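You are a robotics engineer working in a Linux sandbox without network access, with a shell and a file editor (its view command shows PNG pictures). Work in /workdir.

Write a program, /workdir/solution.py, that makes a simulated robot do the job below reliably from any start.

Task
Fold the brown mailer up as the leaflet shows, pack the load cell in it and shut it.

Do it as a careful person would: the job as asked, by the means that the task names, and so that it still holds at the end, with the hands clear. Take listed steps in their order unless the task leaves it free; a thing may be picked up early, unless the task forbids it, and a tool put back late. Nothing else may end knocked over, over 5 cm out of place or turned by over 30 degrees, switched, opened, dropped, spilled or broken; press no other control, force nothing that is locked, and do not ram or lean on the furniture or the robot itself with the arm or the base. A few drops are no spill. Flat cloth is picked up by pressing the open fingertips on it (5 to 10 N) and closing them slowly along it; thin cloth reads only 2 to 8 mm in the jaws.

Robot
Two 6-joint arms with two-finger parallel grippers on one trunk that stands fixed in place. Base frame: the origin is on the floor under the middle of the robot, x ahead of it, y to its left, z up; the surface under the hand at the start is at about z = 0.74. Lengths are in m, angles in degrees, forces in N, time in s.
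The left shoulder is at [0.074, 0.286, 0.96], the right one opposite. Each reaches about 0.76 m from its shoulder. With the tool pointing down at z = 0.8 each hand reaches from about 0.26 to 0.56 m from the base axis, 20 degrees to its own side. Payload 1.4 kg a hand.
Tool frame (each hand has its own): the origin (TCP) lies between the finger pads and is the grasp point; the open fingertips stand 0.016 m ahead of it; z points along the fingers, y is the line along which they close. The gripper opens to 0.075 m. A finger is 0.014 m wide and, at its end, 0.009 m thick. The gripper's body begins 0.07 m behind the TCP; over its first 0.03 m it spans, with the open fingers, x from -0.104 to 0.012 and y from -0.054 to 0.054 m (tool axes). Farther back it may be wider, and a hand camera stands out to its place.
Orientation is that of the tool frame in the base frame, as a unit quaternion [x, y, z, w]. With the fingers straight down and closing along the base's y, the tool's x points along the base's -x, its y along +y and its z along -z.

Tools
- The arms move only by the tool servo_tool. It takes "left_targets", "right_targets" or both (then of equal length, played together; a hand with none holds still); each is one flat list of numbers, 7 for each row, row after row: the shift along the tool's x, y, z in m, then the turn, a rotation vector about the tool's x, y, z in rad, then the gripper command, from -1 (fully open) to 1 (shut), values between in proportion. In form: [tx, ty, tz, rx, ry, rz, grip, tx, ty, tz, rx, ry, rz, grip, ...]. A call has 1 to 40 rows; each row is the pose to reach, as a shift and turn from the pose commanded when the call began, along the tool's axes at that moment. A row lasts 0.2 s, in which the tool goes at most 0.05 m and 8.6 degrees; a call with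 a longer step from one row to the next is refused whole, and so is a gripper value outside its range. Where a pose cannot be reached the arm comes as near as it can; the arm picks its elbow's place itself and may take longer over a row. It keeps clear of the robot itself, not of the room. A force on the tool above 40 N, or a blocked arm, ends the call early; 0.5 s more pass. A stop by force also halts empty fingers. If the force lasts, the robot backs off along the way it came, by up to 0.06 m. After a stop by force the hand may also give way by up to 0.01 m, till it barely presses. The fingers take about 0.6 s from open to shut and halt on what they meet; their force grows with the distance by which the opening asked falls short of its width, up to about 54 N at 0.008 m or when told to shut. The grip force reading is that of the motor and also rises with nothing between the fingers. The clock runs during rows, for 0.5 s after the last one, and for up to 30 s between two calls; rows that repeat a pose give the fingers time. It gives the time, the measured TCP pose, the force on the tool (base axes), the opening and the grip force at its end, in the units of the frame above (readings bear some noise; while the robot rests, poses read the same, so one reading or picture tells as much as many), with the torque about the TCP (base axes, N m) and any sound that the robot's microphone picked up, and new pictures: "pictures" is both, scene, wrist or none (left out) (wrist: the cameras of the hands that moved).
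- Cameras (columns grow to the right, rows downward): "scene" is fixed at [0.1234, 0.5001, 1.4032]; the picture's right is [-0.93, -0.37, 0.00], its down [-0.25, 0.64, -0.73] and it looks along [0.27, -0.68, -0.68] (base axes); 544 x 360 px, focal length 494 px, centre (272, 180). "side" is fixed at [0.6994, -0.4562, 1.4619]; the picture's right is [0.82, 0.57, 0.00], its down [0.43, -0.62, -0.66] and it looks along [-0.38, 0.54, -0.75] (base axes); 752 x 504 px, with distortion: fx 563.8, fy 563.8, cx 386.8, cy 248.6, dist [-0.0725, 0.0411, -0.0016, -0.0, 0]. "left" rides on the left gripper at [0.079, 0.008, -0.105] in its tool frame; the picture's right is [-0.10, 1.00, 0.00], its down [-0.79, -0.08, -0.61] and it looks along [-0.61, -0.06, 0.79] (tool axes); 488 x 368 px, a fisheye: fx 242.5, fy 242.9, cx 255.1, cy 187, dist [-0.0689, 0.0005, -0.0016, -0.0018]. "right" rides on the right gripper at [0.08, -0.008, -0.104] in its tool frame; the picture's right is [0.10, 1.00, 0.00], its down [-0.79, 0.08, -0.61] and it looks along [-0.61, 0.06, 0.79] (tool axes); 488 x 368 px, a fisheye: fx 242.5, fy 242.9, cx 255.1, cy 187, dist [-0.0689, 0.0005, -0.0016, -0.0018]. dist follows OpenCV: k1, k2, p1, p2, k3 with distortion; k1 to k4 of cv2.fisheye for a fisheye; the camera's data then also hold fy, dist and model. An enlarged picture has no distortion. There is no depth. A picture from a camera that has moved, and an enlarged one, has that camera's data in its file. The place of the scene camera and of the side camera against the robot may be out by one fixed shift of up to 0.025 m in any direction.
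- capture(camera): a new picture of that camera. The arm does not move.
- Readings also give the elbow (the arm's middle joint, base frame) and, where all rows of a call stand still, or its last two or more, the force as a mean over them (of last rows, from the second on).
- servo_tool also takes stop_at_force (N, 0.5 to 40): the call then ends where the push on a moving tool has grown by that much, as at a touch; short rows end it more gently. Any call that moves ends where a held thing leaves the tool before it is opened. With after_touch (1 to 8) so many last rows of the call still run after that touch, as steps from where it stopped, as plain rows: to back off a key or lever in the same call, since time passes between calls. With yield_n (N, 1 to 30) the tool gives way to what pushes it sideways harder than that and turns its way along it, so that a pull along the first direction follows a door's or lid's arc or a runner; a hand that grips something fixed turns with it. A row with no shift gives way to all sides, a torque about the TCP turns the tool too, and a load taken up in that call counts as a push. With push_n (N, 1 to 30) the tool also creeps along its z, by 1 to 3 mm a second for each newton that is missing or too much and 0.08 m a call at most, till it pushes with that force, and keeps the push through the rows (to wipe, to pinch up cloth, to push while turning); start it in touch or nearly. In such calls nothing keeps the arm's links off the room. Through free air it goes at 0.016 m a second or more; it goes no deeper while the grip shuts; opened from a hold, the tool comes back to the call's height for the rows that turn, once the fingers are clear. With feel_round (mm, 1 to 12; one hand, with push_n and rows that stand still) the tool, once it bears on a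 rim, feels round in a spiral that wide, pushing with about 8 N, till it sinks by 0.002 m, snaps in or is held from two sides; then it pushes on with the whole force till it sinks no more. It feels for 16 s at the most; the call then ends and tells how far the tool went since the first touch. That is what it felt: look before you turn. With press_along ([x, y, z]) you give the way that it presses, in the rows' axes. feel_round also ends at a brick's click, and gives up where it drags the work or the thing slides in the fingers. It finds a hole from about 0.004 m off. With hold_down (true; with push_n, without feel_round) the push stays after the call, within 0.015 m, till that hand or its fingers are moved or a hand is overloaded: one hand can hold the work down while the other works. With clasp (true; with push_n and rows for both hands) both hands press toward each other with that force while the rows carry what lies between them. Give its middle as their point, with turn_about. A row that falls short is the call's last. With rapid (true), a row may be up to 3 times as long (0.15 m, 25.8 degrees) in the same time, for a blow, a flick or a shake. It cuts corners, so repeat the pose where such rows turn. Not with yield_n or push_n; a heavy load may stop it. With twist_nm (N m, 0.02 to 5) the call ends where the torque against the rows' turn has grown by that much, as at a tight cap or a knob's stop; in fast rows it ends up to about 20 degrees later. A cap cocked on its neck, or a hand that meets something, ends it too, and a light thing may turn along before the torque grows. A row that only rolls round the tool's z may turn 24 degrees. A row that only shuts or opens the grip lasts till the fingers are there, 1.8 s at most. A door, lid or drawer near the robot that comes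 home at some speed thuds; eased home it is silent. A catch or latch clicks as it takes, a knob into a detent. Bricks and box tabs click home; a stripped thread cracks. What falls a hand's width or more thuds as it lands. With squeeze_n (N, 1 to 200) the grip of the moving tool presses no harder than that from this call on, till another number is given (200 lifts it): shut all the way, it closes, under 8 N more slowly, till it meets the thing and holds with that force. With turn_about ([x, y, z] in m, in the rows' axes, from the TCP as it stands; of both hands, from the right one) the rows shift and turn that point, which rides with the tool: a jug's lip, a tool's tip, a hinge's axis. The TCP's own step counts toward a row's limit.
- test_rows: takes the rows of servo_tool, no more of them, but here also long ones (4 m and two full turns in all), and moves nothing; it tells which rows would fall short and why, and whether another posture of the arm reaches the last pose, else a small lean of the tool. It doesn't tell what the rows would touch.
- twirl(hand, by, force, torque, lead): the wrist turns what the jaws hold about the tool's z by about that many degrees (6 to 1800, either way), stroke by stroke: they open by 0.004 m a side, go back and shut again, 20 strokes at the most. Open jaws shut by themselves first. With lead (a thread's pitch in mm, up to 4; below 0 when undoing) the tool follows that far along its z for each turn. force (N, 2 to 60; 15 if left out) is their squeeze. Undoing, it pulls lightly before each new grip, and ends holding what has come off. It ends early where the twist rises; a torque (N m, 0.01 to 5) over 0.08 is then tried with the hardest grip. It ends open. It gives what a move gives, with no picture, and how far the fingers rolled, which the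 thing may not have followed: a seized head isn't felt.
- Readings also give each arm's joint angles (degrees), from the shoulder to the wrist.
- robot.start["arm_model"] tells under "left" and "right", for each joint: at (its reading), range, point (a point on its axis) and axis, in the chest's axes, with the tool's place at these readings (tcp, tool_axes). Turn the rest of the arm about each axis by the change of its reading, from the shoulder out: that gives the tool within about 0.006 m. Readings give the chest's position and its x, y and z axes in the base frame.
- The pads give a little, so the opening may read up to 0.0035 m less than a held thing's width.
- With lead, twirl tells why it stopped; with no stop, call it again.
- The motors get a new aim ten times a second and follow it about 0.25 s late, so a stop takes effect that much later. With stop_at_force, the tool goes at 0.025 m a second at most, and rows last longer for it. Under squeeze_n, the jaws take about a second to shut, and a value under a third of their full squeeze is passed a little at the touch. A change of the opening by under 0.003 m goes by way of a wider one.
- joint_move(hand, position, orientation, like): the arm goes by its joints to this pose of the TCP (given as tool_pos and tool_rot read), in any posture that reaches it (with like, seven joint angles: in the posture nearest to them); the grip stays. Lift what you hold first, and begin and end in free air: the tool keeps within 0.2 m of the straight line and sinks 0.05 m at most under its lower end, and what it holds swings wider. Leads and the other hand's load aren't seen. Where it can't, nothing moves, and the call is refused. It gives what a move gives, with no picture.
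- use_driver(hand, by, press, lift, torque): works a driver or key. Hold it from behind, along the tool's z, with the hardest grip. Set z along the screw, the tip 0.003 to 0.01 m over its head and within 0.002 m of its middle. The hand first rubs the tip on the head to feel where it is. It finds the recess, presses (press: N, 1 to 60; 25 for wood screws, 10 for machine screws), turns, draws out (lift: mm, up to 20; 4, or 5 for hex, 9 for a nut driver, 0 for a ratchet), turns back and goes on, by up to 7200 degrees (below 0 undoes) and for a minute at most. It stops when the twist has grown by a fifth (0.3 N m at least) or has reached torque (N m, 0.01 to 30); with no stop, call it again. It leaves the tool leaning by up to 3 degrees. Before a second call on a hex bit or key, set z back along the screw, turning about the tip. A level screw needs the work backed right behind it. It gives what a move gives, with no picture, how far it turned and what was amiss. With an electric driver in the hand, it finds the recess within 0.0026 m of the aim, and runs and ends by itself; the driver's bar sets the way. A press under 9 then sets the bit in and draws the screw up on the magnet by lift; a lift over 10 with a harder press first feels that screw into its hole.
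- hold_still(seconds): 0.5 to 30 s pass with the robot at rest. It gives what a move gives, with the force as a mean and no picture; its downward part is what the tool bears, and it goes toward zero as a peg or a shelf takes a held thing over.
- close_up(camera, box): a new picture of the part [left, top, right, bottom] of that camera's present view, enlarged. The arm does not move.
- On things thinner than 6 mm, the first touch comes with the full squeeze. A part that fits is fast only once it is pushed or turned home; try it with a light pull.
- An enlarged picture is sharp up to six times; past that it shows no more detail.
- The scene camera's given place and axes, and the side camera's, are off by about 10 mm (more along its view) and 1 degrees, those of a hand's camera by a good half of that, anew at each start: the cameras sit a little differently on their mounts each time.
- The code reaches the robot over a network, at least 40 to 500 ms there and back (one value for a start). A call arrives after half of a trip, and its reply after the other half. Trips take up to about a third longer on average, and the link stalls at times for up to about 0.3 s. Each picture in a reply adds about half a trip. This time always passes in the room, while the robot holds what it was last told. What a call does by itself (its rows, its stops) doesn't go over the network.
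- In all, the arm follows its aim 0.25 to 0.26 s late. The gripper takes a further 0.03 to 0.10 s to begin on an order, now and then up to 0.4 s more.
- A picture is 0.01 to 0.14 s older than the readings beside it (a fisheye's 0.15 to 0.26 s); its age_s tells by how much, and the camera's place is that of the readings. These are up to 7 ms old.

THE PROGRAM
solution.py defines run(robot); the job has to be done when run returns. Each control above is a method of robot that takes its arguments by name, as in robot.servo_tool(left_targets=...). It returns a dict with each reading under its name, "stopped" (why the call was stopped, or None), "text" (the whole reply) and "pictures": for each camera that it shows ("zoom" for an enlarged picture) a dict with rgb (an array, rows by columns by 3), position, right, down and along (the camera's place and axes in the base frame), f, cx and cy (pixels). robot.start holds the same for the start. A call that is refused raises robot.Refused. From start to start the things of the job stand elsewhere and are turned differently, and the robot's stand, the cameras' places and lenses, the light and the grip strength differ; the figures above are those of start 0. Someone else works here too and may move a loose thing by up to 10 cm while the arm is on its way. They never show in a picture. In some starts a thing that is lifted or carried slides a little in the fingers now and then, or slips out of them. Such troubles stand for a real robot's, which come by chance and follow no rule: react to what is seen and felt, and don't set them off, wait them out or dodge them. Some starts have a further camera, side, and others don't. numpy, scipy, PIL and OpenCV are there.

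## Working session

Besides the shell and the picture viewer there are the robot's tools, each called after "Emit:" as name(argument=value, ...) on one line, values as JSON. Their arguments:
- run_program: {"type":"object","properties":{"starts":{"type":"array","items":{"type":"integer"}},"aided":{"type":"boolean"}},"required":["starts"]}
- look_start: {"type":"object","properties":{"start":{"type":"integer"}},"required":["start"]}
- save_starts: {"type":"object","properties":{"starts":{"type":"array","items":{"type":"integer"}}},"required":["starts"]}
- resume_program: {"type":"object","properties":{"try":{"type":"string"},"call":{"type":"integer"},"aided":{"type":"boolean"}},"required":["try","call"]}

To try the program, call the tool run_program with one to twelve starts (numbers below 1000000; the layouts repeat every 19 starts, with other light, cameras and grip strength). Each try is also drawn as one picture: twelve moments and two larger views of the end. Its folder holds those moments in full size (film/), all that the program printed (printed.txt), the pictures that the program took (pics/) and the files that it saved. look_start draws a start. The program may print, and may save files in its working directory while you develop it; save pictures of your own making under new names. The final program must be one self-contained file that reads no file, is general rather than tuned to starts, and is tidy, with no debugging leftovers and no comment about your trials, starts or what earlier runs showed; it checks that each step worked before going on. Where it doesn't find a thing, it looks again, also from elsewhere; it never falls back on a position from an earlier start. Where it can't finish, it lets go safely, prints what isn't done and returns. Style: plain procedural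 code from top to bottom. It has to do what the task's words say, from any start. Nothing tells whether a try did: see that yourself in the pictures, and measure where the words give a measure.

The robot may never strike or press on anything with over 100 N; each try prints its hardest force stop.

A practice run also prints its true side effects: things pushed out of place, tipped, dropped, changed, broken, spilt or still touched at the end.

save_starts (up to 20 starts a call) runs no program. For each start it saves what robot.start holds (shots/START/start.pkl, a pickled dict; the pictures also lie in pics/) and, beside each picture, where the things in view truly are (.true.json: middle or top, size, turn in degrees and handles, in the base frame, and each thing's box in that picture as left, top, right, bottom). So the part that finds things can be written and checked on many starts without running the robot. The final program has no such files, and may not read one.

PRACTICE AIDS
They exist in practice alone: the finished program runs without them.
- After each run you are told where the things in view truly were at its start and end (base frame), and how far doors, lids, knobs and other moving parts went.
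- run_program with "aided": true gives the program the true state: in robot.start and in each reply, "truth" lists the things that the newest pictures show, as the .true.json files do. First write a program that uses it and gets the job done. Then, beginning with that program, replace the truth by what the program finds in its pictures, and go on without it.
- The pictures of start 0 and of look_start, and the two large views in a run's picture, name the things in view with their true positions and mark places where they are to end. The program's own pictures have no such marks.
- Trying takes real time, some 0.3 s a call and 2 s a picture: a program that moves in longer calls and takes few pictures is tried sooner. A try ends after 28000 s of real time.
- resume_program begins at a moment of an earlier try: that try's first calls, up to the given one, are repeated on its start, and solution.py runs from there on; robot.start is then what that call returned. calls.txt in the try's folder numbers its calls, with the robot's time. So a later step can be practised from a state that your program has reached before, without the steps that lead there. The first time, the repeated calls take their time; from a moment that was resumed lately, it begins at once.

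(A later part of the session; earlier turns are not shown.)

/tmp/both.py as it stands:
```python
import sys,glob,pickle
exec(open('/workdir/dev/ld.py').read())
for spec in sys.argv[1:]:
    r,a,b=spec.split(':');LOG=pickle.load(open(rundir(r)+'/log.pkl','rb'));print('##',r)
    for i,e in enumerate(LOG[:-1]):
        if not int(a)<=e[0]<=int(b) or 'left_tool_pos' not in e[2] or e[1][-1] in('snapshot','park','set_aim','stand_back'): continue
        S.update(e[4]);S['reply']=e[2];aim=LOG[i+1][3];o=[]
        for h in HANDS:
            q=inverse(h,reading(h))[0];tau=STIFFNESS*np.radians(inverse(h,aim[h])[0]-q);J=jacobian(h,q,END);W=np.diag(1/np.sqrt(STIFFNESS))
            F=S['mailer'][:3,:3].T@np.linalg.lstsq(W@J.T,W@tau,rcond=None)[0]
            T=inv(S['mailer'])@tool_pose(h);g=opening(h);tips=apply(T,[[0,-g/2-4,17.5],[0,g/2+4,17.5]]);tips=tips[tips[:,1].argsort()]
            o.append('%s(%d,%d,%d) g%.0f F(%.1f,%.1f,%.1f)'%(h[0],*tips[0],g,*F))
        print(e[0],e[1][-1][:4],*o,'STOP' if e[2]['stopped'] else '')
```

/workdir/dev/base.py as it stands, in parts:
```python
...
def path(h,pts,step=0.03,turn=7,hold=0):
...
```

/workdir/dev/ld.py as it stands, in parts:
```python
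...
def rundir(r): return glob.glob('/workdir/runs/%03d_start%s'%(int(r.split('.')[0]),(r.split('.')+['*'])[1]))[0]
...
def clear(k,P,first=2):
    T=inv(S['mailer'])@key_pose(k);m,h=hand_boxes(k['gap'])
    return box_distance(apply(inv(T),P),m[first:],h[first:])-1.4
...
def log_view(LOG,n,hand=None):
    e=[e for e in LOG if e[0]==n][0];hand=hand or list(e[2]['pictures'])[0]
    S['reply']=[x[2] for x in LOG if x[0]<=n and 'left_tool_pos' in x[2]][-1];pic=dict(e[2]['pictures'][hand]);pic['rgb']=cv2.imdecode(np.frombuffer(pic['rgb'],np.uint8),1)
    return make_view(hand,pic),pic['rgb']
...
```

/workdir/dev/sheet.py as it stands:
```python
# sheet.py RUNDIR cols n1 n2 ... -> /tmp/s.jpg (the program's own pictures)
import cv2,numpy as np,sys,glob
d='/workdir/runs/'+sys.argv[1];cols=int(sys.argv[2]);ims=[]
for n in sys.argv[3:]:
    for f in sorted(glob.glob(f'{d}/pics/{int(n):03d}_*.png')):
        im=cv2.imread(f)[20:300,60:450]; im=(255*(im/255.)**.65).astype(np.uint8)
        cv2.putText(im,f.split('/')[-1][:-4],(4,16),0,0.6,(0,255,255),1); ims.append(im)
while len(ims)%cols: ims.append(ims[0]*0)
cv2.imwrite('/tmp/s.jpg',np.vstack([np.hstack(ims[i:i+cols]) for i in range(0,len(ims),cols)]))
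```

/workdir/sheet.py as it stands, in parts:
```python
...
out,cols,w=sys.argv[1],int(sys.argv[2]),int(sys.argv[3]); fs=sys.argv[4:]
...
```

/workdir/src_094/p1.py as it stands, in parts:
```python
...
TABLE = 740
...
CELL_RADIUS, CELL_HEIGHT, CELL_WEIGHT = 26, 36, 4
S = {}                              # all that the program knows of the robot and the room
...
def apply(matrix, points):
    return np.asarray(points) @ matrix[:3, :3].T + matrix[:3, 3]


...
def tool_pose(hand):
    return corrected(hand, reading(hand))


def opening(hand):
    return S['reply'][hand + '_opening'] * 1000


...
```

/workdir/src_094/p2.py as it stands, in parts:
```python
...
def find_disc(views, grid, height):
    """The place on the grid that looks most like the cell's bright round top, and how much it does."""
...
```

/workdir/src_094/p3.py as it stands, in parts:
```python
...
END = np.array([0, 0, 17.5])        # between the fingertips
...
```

```bash
cd /workdir; awk '/== 4/{f=1} /== 11/{f=0} f' runs/094_start106/out.txt | sed 's#/-99##g' | cut -c1-170; grep -n "^def fold_ears" -B60 -A150 src/p4.py | cut -d- -f2- | sed -n 1,330p | grep -n "" | sed -n 1,5p >/dev/null; sed -n '/^def carry_to_bench/,/^def cell_is_packed/p' src/p4.py
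```

```text
== 4 raise the back wall call 106 t 214.3 
  109 look r [325  86 160]  front=61 q 0.99
  120 look r [369   2   5]  front=58 q 0.98
  123 look r [369   3   5]  front=58 q 0.97
  146 look r [363 -27   3]  front=47 back=79 lid=1 q 0.95
== 5 turn the mailer to face the robot call 146 t 316.7 
  149 look r [364 -28   3]  front=47 back=78 q 0.93
  159 look r [424  57 -72]  front=58 back=75 q 0.93
  162 look l [424  59 -72]  front=58 back=74 q 0.91
  172 look l [422  65 -90]  front=58 back=75 q 0.89
== 6 fold the left ears in call 172 t 372.6 
  175 look r [421  62 -90]  front=58 back=74 q 0.96
  182 look l [421  68 -88]  front=91 back=74 q 0.87
  192 look l [422  66 -88]  front=89 back=70 frontearL=82 backearL=88 q 0.88
== 7 fold the right ears in call 192 t 421.6 
  194 look l [421  65 -88]  front=88 back=70 q 0.88
  204 look r [421  64 -89]  front=88 back=69 q 0.95
  214 look r [423  66 -89]  front=88 back=68 frontearR=81 backearR=84 q 0.94
== 8 raise the right side wall call 214 t 467.1 
  216 look r [423  66 -89]  front=86 back=68 q 0.94
  226 look r [425  64 -89]  front=85 back=68 outerR=45 q 0.94
== 9 roll the side walls over call 226 t 490.3 
  228 look r [426  64 -90]  front=86 back=67 q 0.94
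  238 look l [426  66 -89]  front=90 back=68 q 0.87
  ! 247 ['tuck_side'] stopped stopped in row 4 (left hand): the held thing left the tool; the commanded pose is now the measured one
  ! 252 ['let_go'] heard click
  256 look r [426  63 -90]  front=81 back=72 outerL=89 topL=83 innerL=102 q 0.91
  273 look l [420  63 -89]  front=77 back=80 outerL=91 topL=80 innerL=100 q 0.78 0.91
  276 look l [418  63 -90]  front=81 back=77 q 0.85
  283 look r [422  60 -92]  front=87 back=77 q 0.95
  295 look l [421  63 -90]  front=86 back=74 outerR=92 topR=80 innerR=100 q 0.96
  ! 300 ['seat_with_lid_drawn'] stopped stopped in row 10 (right hand): the held thing left the tool; the commanded pose is now the measured one
  ! 329 ['seat_tab'] heard click
  338 look r [413  67 -92]  front=86 back=78 outerR=93 topR=84 innerR=104 q 0.99
  341 look r [412  67 -91]  front=88 back=77 q 0.94
== 10 pack the load cell call 341 t 699.8 
  343 look r [411  67 -91]  front=88 back=75 q 0.95
  345 disc True [ 0. -1.] 1.07 
  348 disc True [-3.  0.] 0.79 
  357 look r [414  66 -92]  front=87 back=77 q 0.93
  359 disc True [4. 2.] 1.25 
def carry_to_bench():
    """Bring the mailer within reach of both hands, with room for the right one beside it."""
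    area = S['area']
    y = max(area['tape'] + np.interp(area['tape'], [-70, -50], [260, 248]), 40)
    S['bench'] = kept_clear(on_table(np.clip(min(area['far'] - 130, 605 - y), 403, 415), y, -89))
    carry_to(S['bench'])


def side_grasp(hand, y=-80):
    return 31 * SIDE[hand], y, 48 * SIDE[hand], -SIDE[hand]


def let_go(hand):
    """Take this hand off the front wall; one that nothing else holds is first eased back."""
    if hand in S['holds']:
        k = eased(S['holds'].pop(hand))
        if not S['holds'] and not any(map(side_is_locked, HANDS)):
            k = tilted(k, -44 * Y, rx(17))
            expect(12, front=62)
        move(hand, k, turn=4, hold=1)
        k = vary(k, gap=22)
        move(hand, k, squeeze_n=200)
        move(hand, backed(k, 25), backed(k, 50, 40), backed(k, 70, 90))


def hold_front(hand, y=-80):
    """Have this hand, leaning to its own side, hold the front wall upright; the other one lets go of it."""
    if hand not in S['holds']:
        if not S['holds']:
            park(OTHER[hand])
        look(hand)
        grasp = side_grasp(hand, y)
        grip_wall(hand, grasp, min(max(S['angles']['front'] + 6, 65), 90))
        S['holds'][hand] = None
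        let_go(OTHER[hand])
        if side_is_locked(hand) and S['angles']['front'] < 80:
            move(hand, wall_key(grasp, 75, force=7), wall_key(grasp, 102, force=8), step=8, turn=4, hold=3)
        if not lies_at(S['bench'], 28):
            k = wall_key(grasp, 90, force=1)
            move(hand, k, vary(k, frame=S['bench']), step=8, turn=4, hold=2)
            short = apply(inv(S['bench']) @ tool_pose(hand), END) - k['place']
            S['mailer'] = S['bench'] @ pose(short * [1, 1, 0])
        S['holds'][hand] = wall_key(grasp, 90, force=3)
        move(hand, S['holds'][hand], step=8, turn=4, hold=2)
        expect(4, front=90)


# ---------------------------------------------------------------- the back wall

def behind_lid(radius, angle):
    return key((0, 44 + radius * cos(angle), radius * sin(angle)), lean(180, 90, 62), (0, -7.5, END[2]))


def get_under_lid():
    """Tip the blank up by its front wall, and put the left fingers under the lid's end."""
    under, grasp, rest = lean(180, 90, 50), (-22, -66, 0, 1), S['angles']['front']
    travel('left', key((0, 262, 90), under))
    move('left', key((0, 262, 12), under))
    grip_wall('right', grasp, rest + 8)
    move('right', wall_key(grasp, rest), vary(wall_key(grasp, 30), 18 * Z),
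         vary(wall_key(grasp, min(rest - 22, 30)), 36 * Z), turn=4, hold=2)
    move('left', key((0, 192, 14), under), step=20, hold=1)
    k = wall_key(grasp, rest - 8)
    move('right', vary(k, 10 * Z), k, step=8, turn=4, hold=1)
    k = vary(k, gap=30)
    move('right', k, hold=1, squeeze_n=200)
    move('right', backed(k, 40), backed(k, 55, 25), hold=1)


def crease_back_wall():
    """While the right hand pins the base, swing the lid over and press the wall well beyond upright."""
    turn, start = lean(180, -90, 40), S['angles']['back']
    press = key((0, -22, CARD), turn, tip(turn, -Z), 0, -20 * Z)
    if start < 15:
        get_under_lid()
    else:
        travel('left', behind_lid(215, start - 8))
        move('left', behind_lid(190, start - 12), behind_lid(149, start - 12))
    travel('right', eased(press, (0, -10, 90)))
    move('right', eased(press, 25 * Z), hold=1)
    move('right', eased(press), press, step=8, hold=1)
    swing = [behind_lid(150.5 - angle / 8, angle) for angle in (12, 25, 40, 55, 70, 85, 100, 112) if angle > start - 12]
    down = [behind_lid(*spot) for spot in ((139, 100), (140, 85), (138, 70), (120, 66), (90, 63), (60, 58), (42, 54))]
    over = [touch('back', 0, 86, {'back': angle}, lean(180, 90, by), force=force) for angle, by, force in
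            ((70, 60, 2), (85, 55, 3), (100, 50, 3.5), (110, 45, 4), (120, 40, 4), (128, 35, 4))]
    flat = [vary(touch('back', 0, 86, {'back': angle}, lean(180, 90, by)), push=np.array([0, -1, -7]))
            for angle, by in ((128, 35), (141, 30))]
    move('left', *swing, step=15, hold=1)
    move('left', *down, *over, flat[0], step=15, hold=1)
    move('right', eased(press), backed(press, 110), vary(backed(press, 110), -80 * Y), step=20)
    move('left', flat[1], step=6, hold=1)
    wait(5)
    move('left', *[eased(k) for k in (over + flat)[::-1]], backed(over[0], 110), step=15)
    park('left')
    expect(10, front=S['angles']['front'], lid=2)
    expect(28, back=80)


def raise_back_wall():
    for _ in range(4):
        if S['angles']['back'] < 45:
            if S['angles']['front'] < 40:
                raise_front_wall()
            carry_to(on_table(415, np.clip(S['area']['tape'] + 140, 0, 60), 5))
            park('left')
            look('right')
        crease_back_wall()
        look('right')
        if S['angles']['back'] > 76:
            return
    raise Trouble('the back wall does not stay up')


# ---------------------------------------------------------------- ears and side walls

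def side_lean(hand, camera, towards, by):
    """As lean, with the azimuths meant for the right hand and mirrored for the left."""
    return lean(camera, towards, by) if SIDE[hand] > 0 else lean(180 - camera, 180 - towards, by)


def fold_ear(hand, wall):
    s, name = SIDE[hand], wall + 'ear' + TAG[hand]

    def at(angle, slant, off=0, force=0):
        if wall == 'front':
            y, turn = -63, side_lean(hand, -20, -20, 46)
        else:
            y, turn = 68, side_lean(hand, np.interp(angle, [0, 50], [-75 + slant / 2, -100]),
                                    np.interp(angle, [10, 60], [slant, -60]), 52)
        return touch(name, s * 99, y, {**S['angles'], name: angle}, turn, off, force)

    off = 12 if wall == 'front' else 18
    slant = max((0, -12, -24, -34), key=lambda slant: min(leeway(hand, at(0, slant, off)), 12))
    start, keys = at(0, slant, off), [at(angle, slant, force=1.5) for angle in np.linspace(10, 155, 9)]
    travel(hand, vary(start, (s * 50, 0, 80)))
    move(hand, vary(start, (s * 30, 0, 8)), start)
    move(hand, *keys, step=12, hold=6)
    move(hand, *[eased(k) for k in keys[:2:-2]], eased(keys[3], (s * 40, 0, 40)), eased(keys[3], (s * 50, 0, 80)))
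    expect(34, **{name: 82})


def fold_ears(hand):
    hold_front(OTHER[hand])
    look(hand)
    for _ in range(3):
        walls = [wall for wall in ('back', 'front') if S['angles'][wall + 'ear' + TAG[hand]] < 60]
        if not walls:
            return
        for wall in walls:
            fold_ear(hand, wall)
        look(hand, 5)
    raise Trouble(f'the {hand} ears do not stay in')


def side_turn(hand, outwards, forwards):
    """Fingers closing across the side wall, the hand leant outwards and to the front."""
    return rx(forwards) @ ry(SIDE[hand] * outwards) @ lean(-90, 0, 0)


def roll_keys(hand):
    """The inner finger takes the side flap up and over; the outer one comes to lie behind the outer wall."""
    s, keys = SIDE[hand], []
    for *bends, outwards, gap, force in (
            (15, 3, 2, 55, 0, 1), (35, 5, 3, 55, 0, 1), (55, 6, 4, 50, 0, 1), (75, 8, 5, 45, 0, 1),
            (90, 12, 8, 40, 20, 2), (90, 35, 10, 40, 48, 3), (90, 60, 10, 40, 58, 3),
            (90, 85, 10, 40, None, 3), (90, 100, 12, 38, None, 4)):
        angles, turn = side_state(hand, bends), side_turn(hand, outwards, min(10 + bends[0] / 4, 30))
        place, way = on_panel('inner' + TAG[hand], s * 162, -6, angles)
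        if gap is None:
            gap = (74.6 - s * place[0]) / cos(outwards) - abs(tip(turn, way, 0, -s * X)[1])
        keys.append(key(place, turn, tip(turn, way, gap, -s * X), gap, force * way))
    return keys


def lift_side(hand):
    """Bring the side flap upright; to get under a flat one, the holding hand tips the mailer."""
    s, other, keys = SIDE[hand], OTHER[hand], roll_keys(hand)
    held, turn, outer = S['holds'][other], keys[0]['turn'], S['angles']['outer' + TAG[hand]]
    if outer < 20:
        k = key((s * 207, -8, 7), turn, tip(turn, -Z))
        travel(hand, vary(k, (s * 10, 0, 90)))
        move(hand, k)
        move(other, eased(held), tilted(eased(held), -s * 73.2 * X, ry(-s * 12), 4 * Z), hold=2)
        move(hand, vary(k, (-s * 44, 0, 2)), hold=1)
        move_both({other: held, hand: keys[0]}, step=10, turn=4)
    else:
        k = touch('inner' + TAG[hand], s * 162, -6, S['angles'], keys[1]['turn'], 14)
        travel(hand, vary(k, (s * 40, 0, 90)))
        move(hand, vary(k, (s * 40, 0, 10)), k)
    move(hand, *keys[1 + (outer > 30) + (outer > 55):4], step=15, hold=1)
    return keys


def raise_right_side():
    hold_front('left')
    look('right')
    keys = lift_side('right')
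    move('right', keys[4], hold=2)
    move('right', eased(keys[3]), eased(keys[2]), backed(keys[2], 40), backed(keys[2], 40, 70))
    expect(18, outerR=42)
    look('right', 5)
    if S['angles']['outerR'] < 22:
        raise Trouble('the right side wall does not come up')


def side_key(hand, outwards, gap, x, force=0, y=1, z=14, forwards=38):
    """Fingers astride the side wall, the outer one at x."""
    s, turn = SIDE[hand], side_turn(hand, outwards, forwards)
    return key((s * x, y, z), turn, (0, s * np.sign(turn[0, 1]) * gap / 2, END[2]), gap, -force * Z)


def tucked_key(hand):
    """The inner wall nearly upright: its tab rides on the base, which lifts the wall's top clear of the ears."""
    return side_key(hand, 0, 13.4, 76, z=16)


def gather_side(hand):
    """Take a side wall that has been rolled over before between the fingers, and stand it up."""
    s = SIDE[hand]
    keys = [vary(side_key(hand, outwards, gap, x, 0, 1, z, forwards), way=-s * X) for x, z, outwards, gap, forwards in
            ((128, 24, 45, 44, 30), (103, 32, 45, 40, 30), (89, 42, 24, 36, 34), (75, 42, 4, 34, 38))]
    if S['angles']['outer' + TAG[hand]] > 75:
        travel(hand, vary(keys[-1], (s * 30, -5, 90)))
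        move(hand, vary(keys[-1], (s * 8, 0, 25)), vary(keys[-1], s * 8 * X), keys[-1], step=10, hold=1)
    else:
        travel(hand, vary(keys[0], (s * 45, 0, 90)))
        move(hand, vary(keys[0], (s * 25, 0, 15)), keys[0], hold=1)
        press_through(hand, keys[1:], (1.5, 3, 4, 5), S['holds'][OTHER[hand]])


def tuck_side(hand):
    """Roll the inner wall over the ears and down into the tray, between the fingers."""
    if max(S['angles'][name + TAG[hand]] for name in ('top', 'inner')) > 30:
        gather_side(hand)
        keys = [vary(side_key(hand, 0, gap, 75, z=z), push=np.array([-SIDE[hand] * inwards, 0, -3]))
                for gap, z, inwards in ((32, 30, 2), (26, 20, 1))]
    else:
        move(hand, *lift_side(hand)[4:], step=8, hold=1)
        keys = [side_key(hand, 28, 46, 76, 2, -3, 13, 32), side_key(hand, 15, 42, 76, 2, -1, 13, 35),
                side_key(hand, 5, 38, 76, 1)]
    move(hand, *keys, step=6, turn=4, hold=2)
    move_both({hand: tucked_key(hand), OTHER[hand]: S['holds'][OTHER[hand]]}, step=4, hold=1)
    if opening(hand) > 20:
        raise Trouble(f'the {hand} inner wall did not come down')


def seat_tab(hand):
    """Squeeze the inner wall against the outer one, and rock them inwards till the tab clicks into the base."""
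    forwards = max((38, 43, 48), key=lambda by: min(leeway(hand, side_key(hand, -12, 0, 69.7, 5, forwards=by)), 6))
    move(hand, side_key(hand, 0, 0, 69.7, 0, forwards / 2 - 18, 16, forwards), turn=4, hold=1, squeeze_n=10)
    if not 6 < opening(hand) < 16:
        raise Trouble(f'the {hand} inner wall did not come down')
    _, y, z = fingertips(hand)
    for force, leans in ((5, (0, 7, 10, 13, 16, 19, 22)), (8, (0, 8, 13, 18, 23))):
        for k in [side_key(hand, -by, 0, 69.7, force, y, z, forwards) for by in leans]:
            if not S['clicked'] and leeway(hand, k) > -12 and between_arms(hand, key_pose(k), 10) > 5:
                move(hand, k, step=10, turn=2, hold=2, squeeze_n=12)
    move(hand, side_key(hand, 0, 0, 69.7, 3, y, z, forwards), turn=3, hold=2)


def leave_side(hand):
    k = side_key(hand, 0, 26, 82.7) if S['clicked'] else side_key(hand, 20, 60, 95)
    move(hand, k, step=8, hold=1, squeeze_n=200)
    move(hand, vary(k, (0, -10, 50)), step=15)
    move(hand, vary(k, (SIDE[hand] * 40, -5, 110)))


def crease(name, angles, along):
    """A point on a lid panel's crease, the way the unbent panel points from it, and the way it folds."""
    frame = panel_frames({**angles, name: 0})[name]
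    _, point, axis, _ = PANELS[name]
    return apply(frame, point + along * abs(axis)), frame[:3, :3] @ np.cross(Z, axis), frame[:3, 2]


def wing_turn(hand, angles):
    """Fingers pointing in at a wing and closing across the lid, the hand raised a little along the lid."""
    tilt = 38 if hand == 'left' else 16
    _, out, fold = crease('wing' + TAG[hand], angles, 0)
    up = np.cross(out, fold)
    up *= np.sign(up[2])
    along, down = -out * cos(tilt) - up * sin(tilt), out * sin(tilt) - up * cos(tilt)
    return np.stack([down, np.cross(along, down), along], 1)


def lid_key(hand, angles, gap=0, force=0):
    """Fingers astride the lid, from its side and across the flat wing."""
    point, out, _ = crease('wing' + TAG[hand], angles, 132)
    return key(point - 18 * out, wing_turn(hand, angles), END, gap, -force * Z)


def grip_lid(hand):
    k = lid_key(hand, S['angles'], 44)
    travel(hand, vary(k, (SIDE[hand] * 80, 0, 55)))
    move(hand, vary(k, (SIDE[hand] * 65, 0, 24)), hold=1)
    move(hand, k, step=10, hold=1)
    pinch_shut(hand, k, 'lid')


def leave_lid(hand, k):
    k = eased(k, gap=44)
    move(hand, vary(k, gap=0), turn=4, hold=1)
    move(hand, k, squeeze_n=200)
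    move(hand, vary(k, (SIDE[hand] * 70, 0, 26)), vary(k, (SIDE[hand] * 80, 0, 55)), step=15)


def seat_with_lid_drawn(hand):
    """Seat the tab while the other hand holds the back wall upright: its ear cannot enter a locked wall."""
    other, own_frame = OTHER[hand], S['mailer']
    move(hand, tucked_key(hand), step=4, hold=1)
    let_go(other)
    expect(4, **side_state(hand, LOCKED))
    look(other, 8)
    grip_lid(other)
    keys = [lid_key(other, {'back': back}, force=force) for back, force in ((80, 1), (93, 4), (86, 0))]
    move(other, *keys[int(S['angles']['back'] > 75):2], step=6, turn=4, hold=2)
    expect(12, back=86)
    S['mailer'] = own_frame
    seat_tab(hand)
    for _ in range(3):
        if not S['clicked']:
            move(hand, tucked_key(hand), step=4, hold=1)
            seat_tab(hand)
    leave_lid(other, keys[2])


def side_is_locked(hand):
    return S['angles']['outer' + TAG[hand]] > 75 and S['angles']['inner' + TAG[hand]] > 85


def open_side():
    """The first side wall that has sprung open, or whose tab has not clicked and is worth another try."""
    return next((hand for hand in HANDS if not side_is_locked(hand) or S['unheard'].get(hand, 3) < 3), None)


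def close_side(hand):
    """Roll a side wall over and seat its tab; if that is not heard to click, every later look checks the wall."""
    S['clicked'] = False
    misses = S['unheard'].pop(hand, 0)
    try:
        tuck_side(hand)
        if S['angles']['back'] > (80 if side_is_locked(OTHER[hand]) else 85):
            seat_tab(hand)
        if not S['clicked']:
            seat_with_lid_drawn(hand)
        leave_side(hand)
    finally:
        expect(4, **side_state(hand, LOCKED if S['clicked'] else SPRUNG))
        if not S['clicked']:
            S['unheard'][hand] = misses + 1
    look(hand, 5)


def let_go_and_look():
    for hand in HANDS:
        let_go(hand)
    park('left')
    look('right')


def close_sides():
    """Lock the left side wall, then the right one, and either again if it is found sprung open."""
    for _ in range(8):
        hand = open_side()
        if hand:
            hold_front(OTHER[hand], -83 if side_is_locked(OTHER[hand]) else -80)
            look(hand, 5)
            if hand == open_side():
                close_side(hand)
        if not open_side():
            let_go_and_look()
        if not open_side():
            break
    else:
        raise Trouble(f'the {open_side()} inner wall does not lock')
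    S['unheard'].clear()
    if not lies_at(S['bench'], 36):
        hold_front('left', -83)
        let_go_and_look()


# ---------------------------------------------------------------- packing

def cell_is_packed():
```

```bash
cd /workdir; python3 /tmp/both.py 94.106:244:268 | cut -c1-130; cat > /tmp/tk.py <<'EOF'
import sys,glob,pickle,os
exec(open('/workdir/dev/ld.py').read())
for d in sorted(glob.glob('/workdir/runs/09[34]_start*')):
    LOG=pickle.load(open(d+'/log.pkl','rb'));o=[];n=0
    for i,e in enumerate(LOG[:-1]):
        if not e[1] or 'left_tool_pos' not in e[2]: continue
        if 'close_side' in e[1] and (e[1][-1] in('seat_with_lid_drawn','let_go') or 'click' in str(e[2].get('heard'))) and n<6:
            S.update(e[4]);S['reply']=e[2];h='left';T=inv(S['mailer'])@tool_pose(h);g=opening(h)
            p=apply(T,END);n+=1
            if n in(1,3,4) or 'click' in str(e[2].get('heard')): o.append('%d%s g%.1f(%d,%d,%d)%s'%(e[0],e[1][-1][:6],g,*p,'CLICK' if 'click' in str(e[2].get('heard')) else ''))
    L=[l for l in open(d+'/out.txt')];k=[i for i,l in enumerate(L) if l.startswith('== 9')][0]
    print(os.path.basename(d)[1:3],os.path.basename(d)[9:],[w for w in L[k+1].split() if w.startswith('back=')][0][:7],*o)
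EOF
python3 /tmp/tk.py; diff <(sed -n '/^def tuck_side/,/^def seat_tab/p;/^def seat_with_lid/,/^def side_is/p' src_091/p4.py) <(sed -n '/^def tuck_side/,/^def seat_tab/p;/^def seat_with_lid/,/^def side_is/p' src/p4.py); python3 dev/sheet.py 094_start101 3 354 356 358 362 368 373 2>&1 | tail -n 1; ls runs/094_start101/pics/*.png | tail -n 34 | head -n 10 | xargs -n1 basename | tr '\n' ' '
```

```text
## 94.106
244 lift l(-90,-5,84) g0 F(0.1,-0.4,1.0) r(34,-49,37) g2 F(-1.0,0.1,-3.9) 
245 tuck l(-37,-4,38) g50 F(0.1,0.7,-4.1) r(34,-49,37) g2 F(-0.9,0.1,-3.8) 
246 tuck l(-31,-3,17) g38 F(-0.1,1.2,-2.7) r(34,-49,37) g2 F(-0.9,0.1,-3.7) 
247 tuck l(-78,0,17) g14 F(-0.2,0.8,-1.3) r(33,-46,39) g2 F(-0.6,-0.2,-3.7) STOP
250 tuck l(-79,0,16) g14 F(-0.0,0.7,-1.1) r(33,-47,37) g2 F(-0.5,-0.2,-3.3) 
251 seat l(-79,0,16) g14 F(-0.0,0.7,-1.1) r(33,-47,37) g2 F(-0.4,-0.2,-3.3) 
252 let_ l(-79,0,16) g14 F(-0.0,0.7,-1.1) r(32,-57,35) g2 F(-0.0,-0.5,0.1) 
253 let_ l(-79,0,16) g14 F(-0.0,0.7,-1.1) r(33,-69,30) g22 F(-0.1,-0.1,0.0) 
254 let_ l(-79,0,16) g14 F(-0.0,0.7,-1.1) r(82,-110,158) g22 F(2.8,-1.5,3.1) 
257 grip l(-82,0,16) g14 F(-0.1,0.6,-1.1) r(122,50,151) g44 F(0.2,0.4,-0.3) 
258 grip l(-82,0,16) g14 F(-0.1,0.6,-1.1) r(110,51,121) g44 F(-1.0,0.3,-0.8) 
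259 grip l(-82,0,16) g14 F(-0.1,0.6,-1.1) r(44,53,98) g44 F(-0.3,-0.0,-0.8) 
260 pinc l(-82,0,16) g14 F(-0.1,0.6,-1.1) r(44,70,86) g2 F(-0.3,0.1,-0.2) 
261 seat l(-82,0,16) g14 F(-0.1,0.5,-0.9) r(46,40,89) g2 F(-0.6,-0.8,-4.0) 
262 seat l(-75,0,16) g9 F(-0.3,0.5,-0.6) r(50,38,89) g2 F(-0.5,-0.8,-4.0) 
263 seat l(-58,0,16) g9 F(-0.5,0.2,-3.2) r(50,38,89) g2 F(-0.6,-0.7,-4.0) 
264 leav l(-75,0,16) g9 F(-0.4,0.2,-3.2) r(49,45,91) g2 F(-0.9,0.2,-0.6) 
265 leav l(-75,0,16) g9 F(-0.4,0.2,-3.2) r(48,24,92) g45 F(-0.7,-0.1,-0.5) 
266 leav l(-75,0,16) g9 F(-0.4,0.2,-3.2) r(128,18,139) g45 F(0.0,0.4,1.1) 
267 leav l(-51,1,15) g26 F(-0.2,0.2,-0.4) r(128,18,139) g45 F(0.1,0.3,1.1) 
268 leav l(-53,-11,61) g26 F(-0.0,-0.0,0.6) r(128,18,139) g45 F(0.1,0.3,1.1) 
93 102 back=68 257seat_w g13.2(-68,-1,14) 259let_go g13.1(-69,0,15) 260let_go g13.1(-69,0,15) 272seat_t g16.4(-71,-6,13)CLICK
93 104 back=68 244seat_w g13.7(-67,0,16) 246let_go g13.9(-68,0,17) 247let_go g13.9(-68,0,17) 258seat_t g12.8(-64,-3,16)CLICK
93 87 back=70 232seat_w g14.0(-67,0,16) 236let_go g14.0(-68,0,16) 237let_go g14.0(-69,0,16)
93 88 back=69 233seat_w g12.9(-70,-2,14) 235let_go g13.0(-70,-1,14) 236let_go g13.0(-70,-1,15) 247seat_t g14.5(-71,-6,12)CLICK
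93 89 back=66 234seat_w g12.9(-68,0,14) 236let_go g12.9(-69,0,14) 237let_go g12.9(-69,0,14) 248seat_t g13.8(-70,-6,12)CLICK
93 90 back=67 325seat_w g13.9(-69,-1,13) 327let_go g13.9(-69,0,14) 328let_go g13.0(-69,0,14) 340seat_t g16.5(-71,-9,11)CLICK
93 91 back=67 268seat_w g13.4(-70,0,13) 270let_go g13.6(-70,0,13) 271let_go g13.6(-70,0,14) 282seat_t g12.8(-65,-4,12)CLICK
93 92 back=70 233seat_w g13.9(-68,0,15) 235let_go g13.7(-68,0,15) 236let_go g13.6(-68,0,15) 250seat_t g13.5(-69,-6,14)CLICK
93 93 back=60 227seat_w g14.0(-69,0,13) 229let_go g14.0(-69,0,13) 230let_go g14.0(-69,0,14)
93 94 back=69 257seat_w g13.2(-69,0,15) 259let_go g13.2(-69,0,15) 260let_go g13.2(-69,0,16) 272seat_t g15.3(-68,-2,14)CLICK
93 95 back=68 256seat_w g13.3(-68,-1,15) 258let_go g14.1(-69,0,16) 259let_go g14.1(-69,0,16) 271seat_t g12.4(-70,-3,14)CLICK
93 99 back=68 251seat_w g13.4(-68,-3,13) 253let_go g13.4(-68,-2,13) 254let_go g13.4(-68,-2,14) 265seat_t g14.4(-70,-7,12)CLICK
94 100 back=66 231seat_w g13.9(-69,0,14) 233let_go g13.9(-69,0,14) 234let_go g13.9(-69,0,14) 246seat_t g14.8(-67,-5,12)CLICK
94 101 back=67 238seat_w g13.6(-69,0,15) 240let_go g13.6(-69,0,15) 241let_go g13.6(-69,0,15) 252seat_t g11.9(-65,-3,14)CLICK
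94 103 back=66 258seat_w g13.5(-67,-3,14) 260let_go g13.3(-69,-2,15) 261let_go g13.3(-68,-2,15) 272seat_t g14.6(-69,-6,13)CLICK
94 105 back=67 233seat_w g13.4(-69,0,16) 235let_go g13.6(-68,0,16) 236let_go g13.6(-68,0,16) 248seat_t g16.6(-72,-5,14)CLICK
94 106 back=67 251seat_w g13.6(-68,0,17) 252let_go g13.6(-68,0,17)CLICK 253let_go g13.6(-68,0,17) 254let_go g13.6(-68,0,17)
94 109 back=68 340seat_w g13.3(-69,0,14) 342let_go g13.3(-70,0,14) 343let_go g13.3(-70,0,14) 354seat_t g13.6(-71,-8,12)CLICK
94 112 back=65 245seat_w g13.3(-69,0,15) 247let_go g13.3(-69,0,15) 248let_go g13.3(-69,0,15) 260seat_t g15.5(-68,-5,13)CLICK
94 114 back=69 256seat_w g13.6(-69,-3,14) 258let_go g13.4(-69,-2,14) 259let_go g13.4(-69,-2,14) 271seat_t g17.0(-70,-7,12)CLICK
94 123 back=72 272seat_w g13.5(-70,0,15) 274let_go g13.6(-70,0,15) 275let_go g13.6(-70,0,15) 289seat_t g21.2(-69,-3,15)CLICK
94 96 back=69 230seat_w g14.0(-68,-2,15) 232let_go g13.3(-69,-2,15) 233let_go g13.4(-69,-2,15)
94 97 back=70 256seat_w g13.9(-64,0,16) 260let_go g14.0(-66,1,17) 261let_go g14.0(-66,1,17)
94 98 back=68 247seat_w g13.4(-69,-1,13) 249let_go g13.4(-70,-1,14) 250let_go g13.4(-70,-1,14) 262seat_t g16.5(-73,-7,13)CLICK
12c12
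<     move_both({hand: side_key(hand, 0, 13, 76, z=16), OTHER[hand]: S['holds'][OTHER[hand]]}, step=4, hold=1)
---
>     move_both({hand: tucked_key(hand), OTHER[hand]: S['holds'][OTHER[hand]]}, step=4, hold=1)
21c21
<     move(hand, side_key(hand, 0, 13, 76, z=16), step=4, hold=1)
---
>     move(hand, tucked_key(hand), step=4, hold=1)
30a31,34
>     for _ in range(3):
>         if not S['clicked']:
>             move(hand, tucked_key(hand), step=4, hold=1)
>             seat_tab(hand)
351_right.png 354_right.png 356_right.png 358_right.png 362_right.png 368_right.png 370_right.png 372_right.png 374_right.png 382_right.png 
```

```bash
cd /workdir; python3 dev/sheet.py 094_start101 3 356 358 362 368 370 372 2>&1 | tail -n 1; sed -n '/^def cell_ground/,/^def find_disc/p' src/p2.py; sed -n '/^def sight_keys/,/^def /p' src/p3.py; grep -n "def cell_ground" -A12 src/p3.py src/p4.py; grep '== 2' runs/094_start101/out.txt; python3 - <<'EOF'
exec(open('/workdir/dev/ld.py').read())
LOG=pickle.load(open(rundir('94.101')+'/log.pkl','rb'))
for e in LOG:
    if 312<=e[0]<=345 and e[2].get('pictures'): print(e[0],e[1][-2:],e[4].get('cell'),np.round(np.array(e[2]['pictures']['right']['position'])*1000))
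print(LOG[330][4].keys())
EOF
```

```text
def sight_keys(hand, target, options, least=25):
    """Of these (camera, towards, by, distance), those from which the hand can look at a place on the table."""
    home = towards_shoulder(hand, target)
    for camera, towards, by, distance in options:
        point = S['mounts'][hand][:3, 3] + distance * np.array([-sin(22), 0, cos(22)])
        k = key(target - TABLE * Z, lean(home + camera, home + towards, by), point, 75, frame=FLOOR_PLAN)
        if leeway(hand, k) > least and (S['mailer'] is None or room_beside(hand, k) > 35):
            yield k


def glance(hand):
src/p3.py:491:def cell_ground():
src/p3.py-492-    area, xs, ys = S['area'], GRID[:, 0, 0], GRID[0, :, 1]
src/p3.py-493-    strip = GRID[(xs > area['near'] - 30) & (xs < area['far'] + 20)]
src/p3.py-494-    return strip[:, (ys > area['tape'] - 190) & (ys < area['left'] + 30)]
src/p3.py-495-
src/p3.py-496-
src/p3.py-497-def cell_seen_near(view, place, within, least=0.6):
src/p3.py-498-    """Whether this view shows the cell's top so near to a place; if so, the cell's place is brought up to date."""
src/p3.py-499-    reach = within + 42
src/p3.py-500-    grid = place + np.mgrid[-reach:reach + 1, -reach:reach + 1].transpose(1, 2, 0)
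src/p3.py-501-    spot, score = find_disc([view], grid, CELL_HEIGHT)
src/p3.py-502-    found = score > least and norm(spot - place) < within
src/p3.py-503-    if found:
== 2 set the load cell aside call 39 t 75.8 {'tape': -96, 'near': 160, 'left': 368, 'far': 572}
312 ['snapshot', 'glance'] None [388. -31. 970.]
314 ['snapshot', 'glance'] None [ 437. -200.  968.]
317 ['pick_cell', 'glance'] None [382. -99. 847.]
323 ['snapshot', 'glance'] None [ 436. -202.  972.]
325 ['snapshot', 'glance'] None [ 230.  -31. 1042.]
327 ['snapshot', 'glance'] None [ 304. -220. 1071.]
329 ['snapshot', 'glance'] None [340. 107. 896.]
336 ['snapshot', 'glance'] None [388. -32. 968.]
338 ['snapshot', 'glance'] None [ 277.  176. 1039.]
340 ['snapshot', 'glance'] None [ 237.  112. 1024.]
342 ['snapshot', 'glance'] None [ 302. -218. 1071.]
344 ['snapshot', 'glance'] None [341. 111. 896.]
dict_keys(['mailer', 'offsets'])
```

View /tmp/s.jpg

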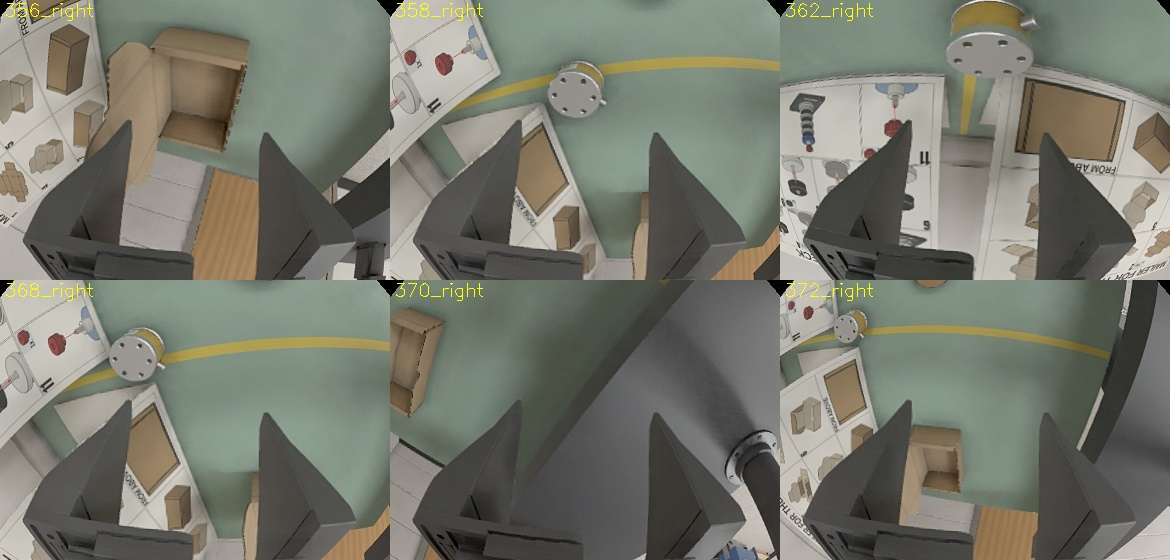

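```bash
cd /workdir; cat > /tmp/ck.py <<'EOF'
import sys,glob,pickle,os,time
exec(open('/workdir/dev/ld.py').read())
for d in sorted(glob.glob('/workdir/runs/09[34]_start*')):
    LOG=pickle.load(open(d+'/log.pkl','rb'));o=[]
    for i,e in enumerate(LOG[:-2]):
        if e[1] and e[1][-1]=='glance' and e[1][-2]=='pick_cell' and LOG[i+2][1][-1]=='pick_cell':
            S.update(e[4]);S['reply']=LOG[i+1][2];z=apply(tool_pose('right'),(0,0,2))[2]-TABLE-23
            S['reply']=LOG[i+2][2];o.append('%d dz%.0f g%.0f'%(e[0],z,opening('right')))
    print(os.path.basename(d)[1:3],os.path.basename(d)[9:],*o,end=' | ')
print()
d=rundir('94.101');LOG=pickle.load(open(d+'/log.pkl','rb'));M=pickle.load(open(d+'/marks.pkl','rb'))
S.clear();S.update(M[10][0]);c0=S['cell'].copy();print(c0,S['area'])
for n in (314,323,325,327,329,338,340):
    v,_=log_view(LOG,n,'right')
    for w in (25,110):
        t=time.time();reach=w+42;grid=c0+np.mgrid[-reach:reach+1,-reach:reach+1].transpose(1,2,0)
        sp,sc=find_disc([v],grid,CELL_HEIGHT);print(n,w,sp,'%.2f %.1fs'%(sc,time.time()-t),end='; ')
    print()
EOF
python3 /tmp/ck.py; sed -n '/^def round_edges/,/^def find_disc/p' src/p2.py
```

```text
93 102 45 dz2 g58 338 dz5 g51 | 93 104 45 dz2 g51 367 dz2 g51 | 93 87 45 dz3 g51 303 dz2 g51 | 93 88 45 dz1 g51 329 dz3 g51 | 93 89 350 dz4 g51 | 93 90 45 dz3 g59 407 dz2 g59 | 93 91 45 dz5 g51 350 dz5 g51 | 93 92 45 dz3 g51 314 dz2 g51 | 93 93 326 dz3 g51 | 93 94 45 dz5 g51 390 dz4 g51 | 93 95 45 dz2 g51 355 dz-4 g51 | 93 99 45 dz5 g51 331 dz5 g60 | 94 100 45 dz4 g51 307 dz6 g51 | 94 101 45 dz2 g51 317 dz17 g0 | 94 103 45 dz4 g51 334 dz4 g51 358 dz3 g51 | 94 105 45 dz3 g59 319 dz4 g51 | 94 106 53 dz0 g51 348 dz4 g51 | 94 109 45 dz3 g59 421 dz2 g59 | 94 112 326 dz3 g52 | 94 114 45 dz1 g51 319 dz4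 g51 | 94 123 45 dz3 g51 341 dz1 g51 | 94 96 45 dz1 g59 298 dz3 g59 | 94 97 45 dz1 g60 324 dz2 g59 | 94 98 45 dz2 g50 328 dz4 g50 | 
[514. -96.] {'tape': np.float64(-96.0), 'near': np.float64(160.0), 'left': np.float64(368.0), 'far': np.float64(572.0)}
314 25 [515. -98.] 1.10 0.0s; 314 110 [515. -98.] 1.10 0.1s; 
323 25 [ 541. -123.] 0.15 0.0s; 323 110 [ 561. -127.] 1.01 0.0s; 
325 25 [ 487. -123.] 0.00 0.0s; 325 110 [467.  -8.] 0.15 0.0s; 
327 25 [ 541. -118.] 0.23 0.0s; 327 110 [ 558. -125.] 1.04 0.0s; 
329 25 [ 487. -123.] 0.00 0.0s; 329 110 [ 402. -208.] 0.00 0.0s; 
338 25 [ 489. -122.] 0.14 0.0s; 338 110 [425. -59.] 0.17 0.0s; 
340 25 [ 487. -123.] 0.00 0.0s; 340 110 [ 402. -208.] 0.00 0.0s; 
def round_edges(view, grid, height):
    """For each place of a 1 mm grid, how much of a circle as wide as the cell this view shows around it."""
    shade, _ = from_above([{**view, 'open': np.ones_like(view['open'])}], 'shade', height, grid)
    along_x, along_y = np.gradient(cv2.GaussianBlur(shade, (0, 0), 0.8))
    edges = (along_x + 1j * along_y) ** 2 / (along_x ** 2 + along_y ** 2 + 0.02 ** 2)
    x, y = np.mgrid[-40:41, -40:41]
    circle = np.exp(-0.5 * (np.hypot(x, y) - CELL_RADIUS) ** 2)
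    circle = circle / circle.sum() * np.exp(2j * np.arctan2(y, x))
    return sum(cv2.filter2D(np.float32(part(edges)), -1, np.float32(part(circle))) for part in (np.real, np.imag))


def find_disc(views, grid, height):
```

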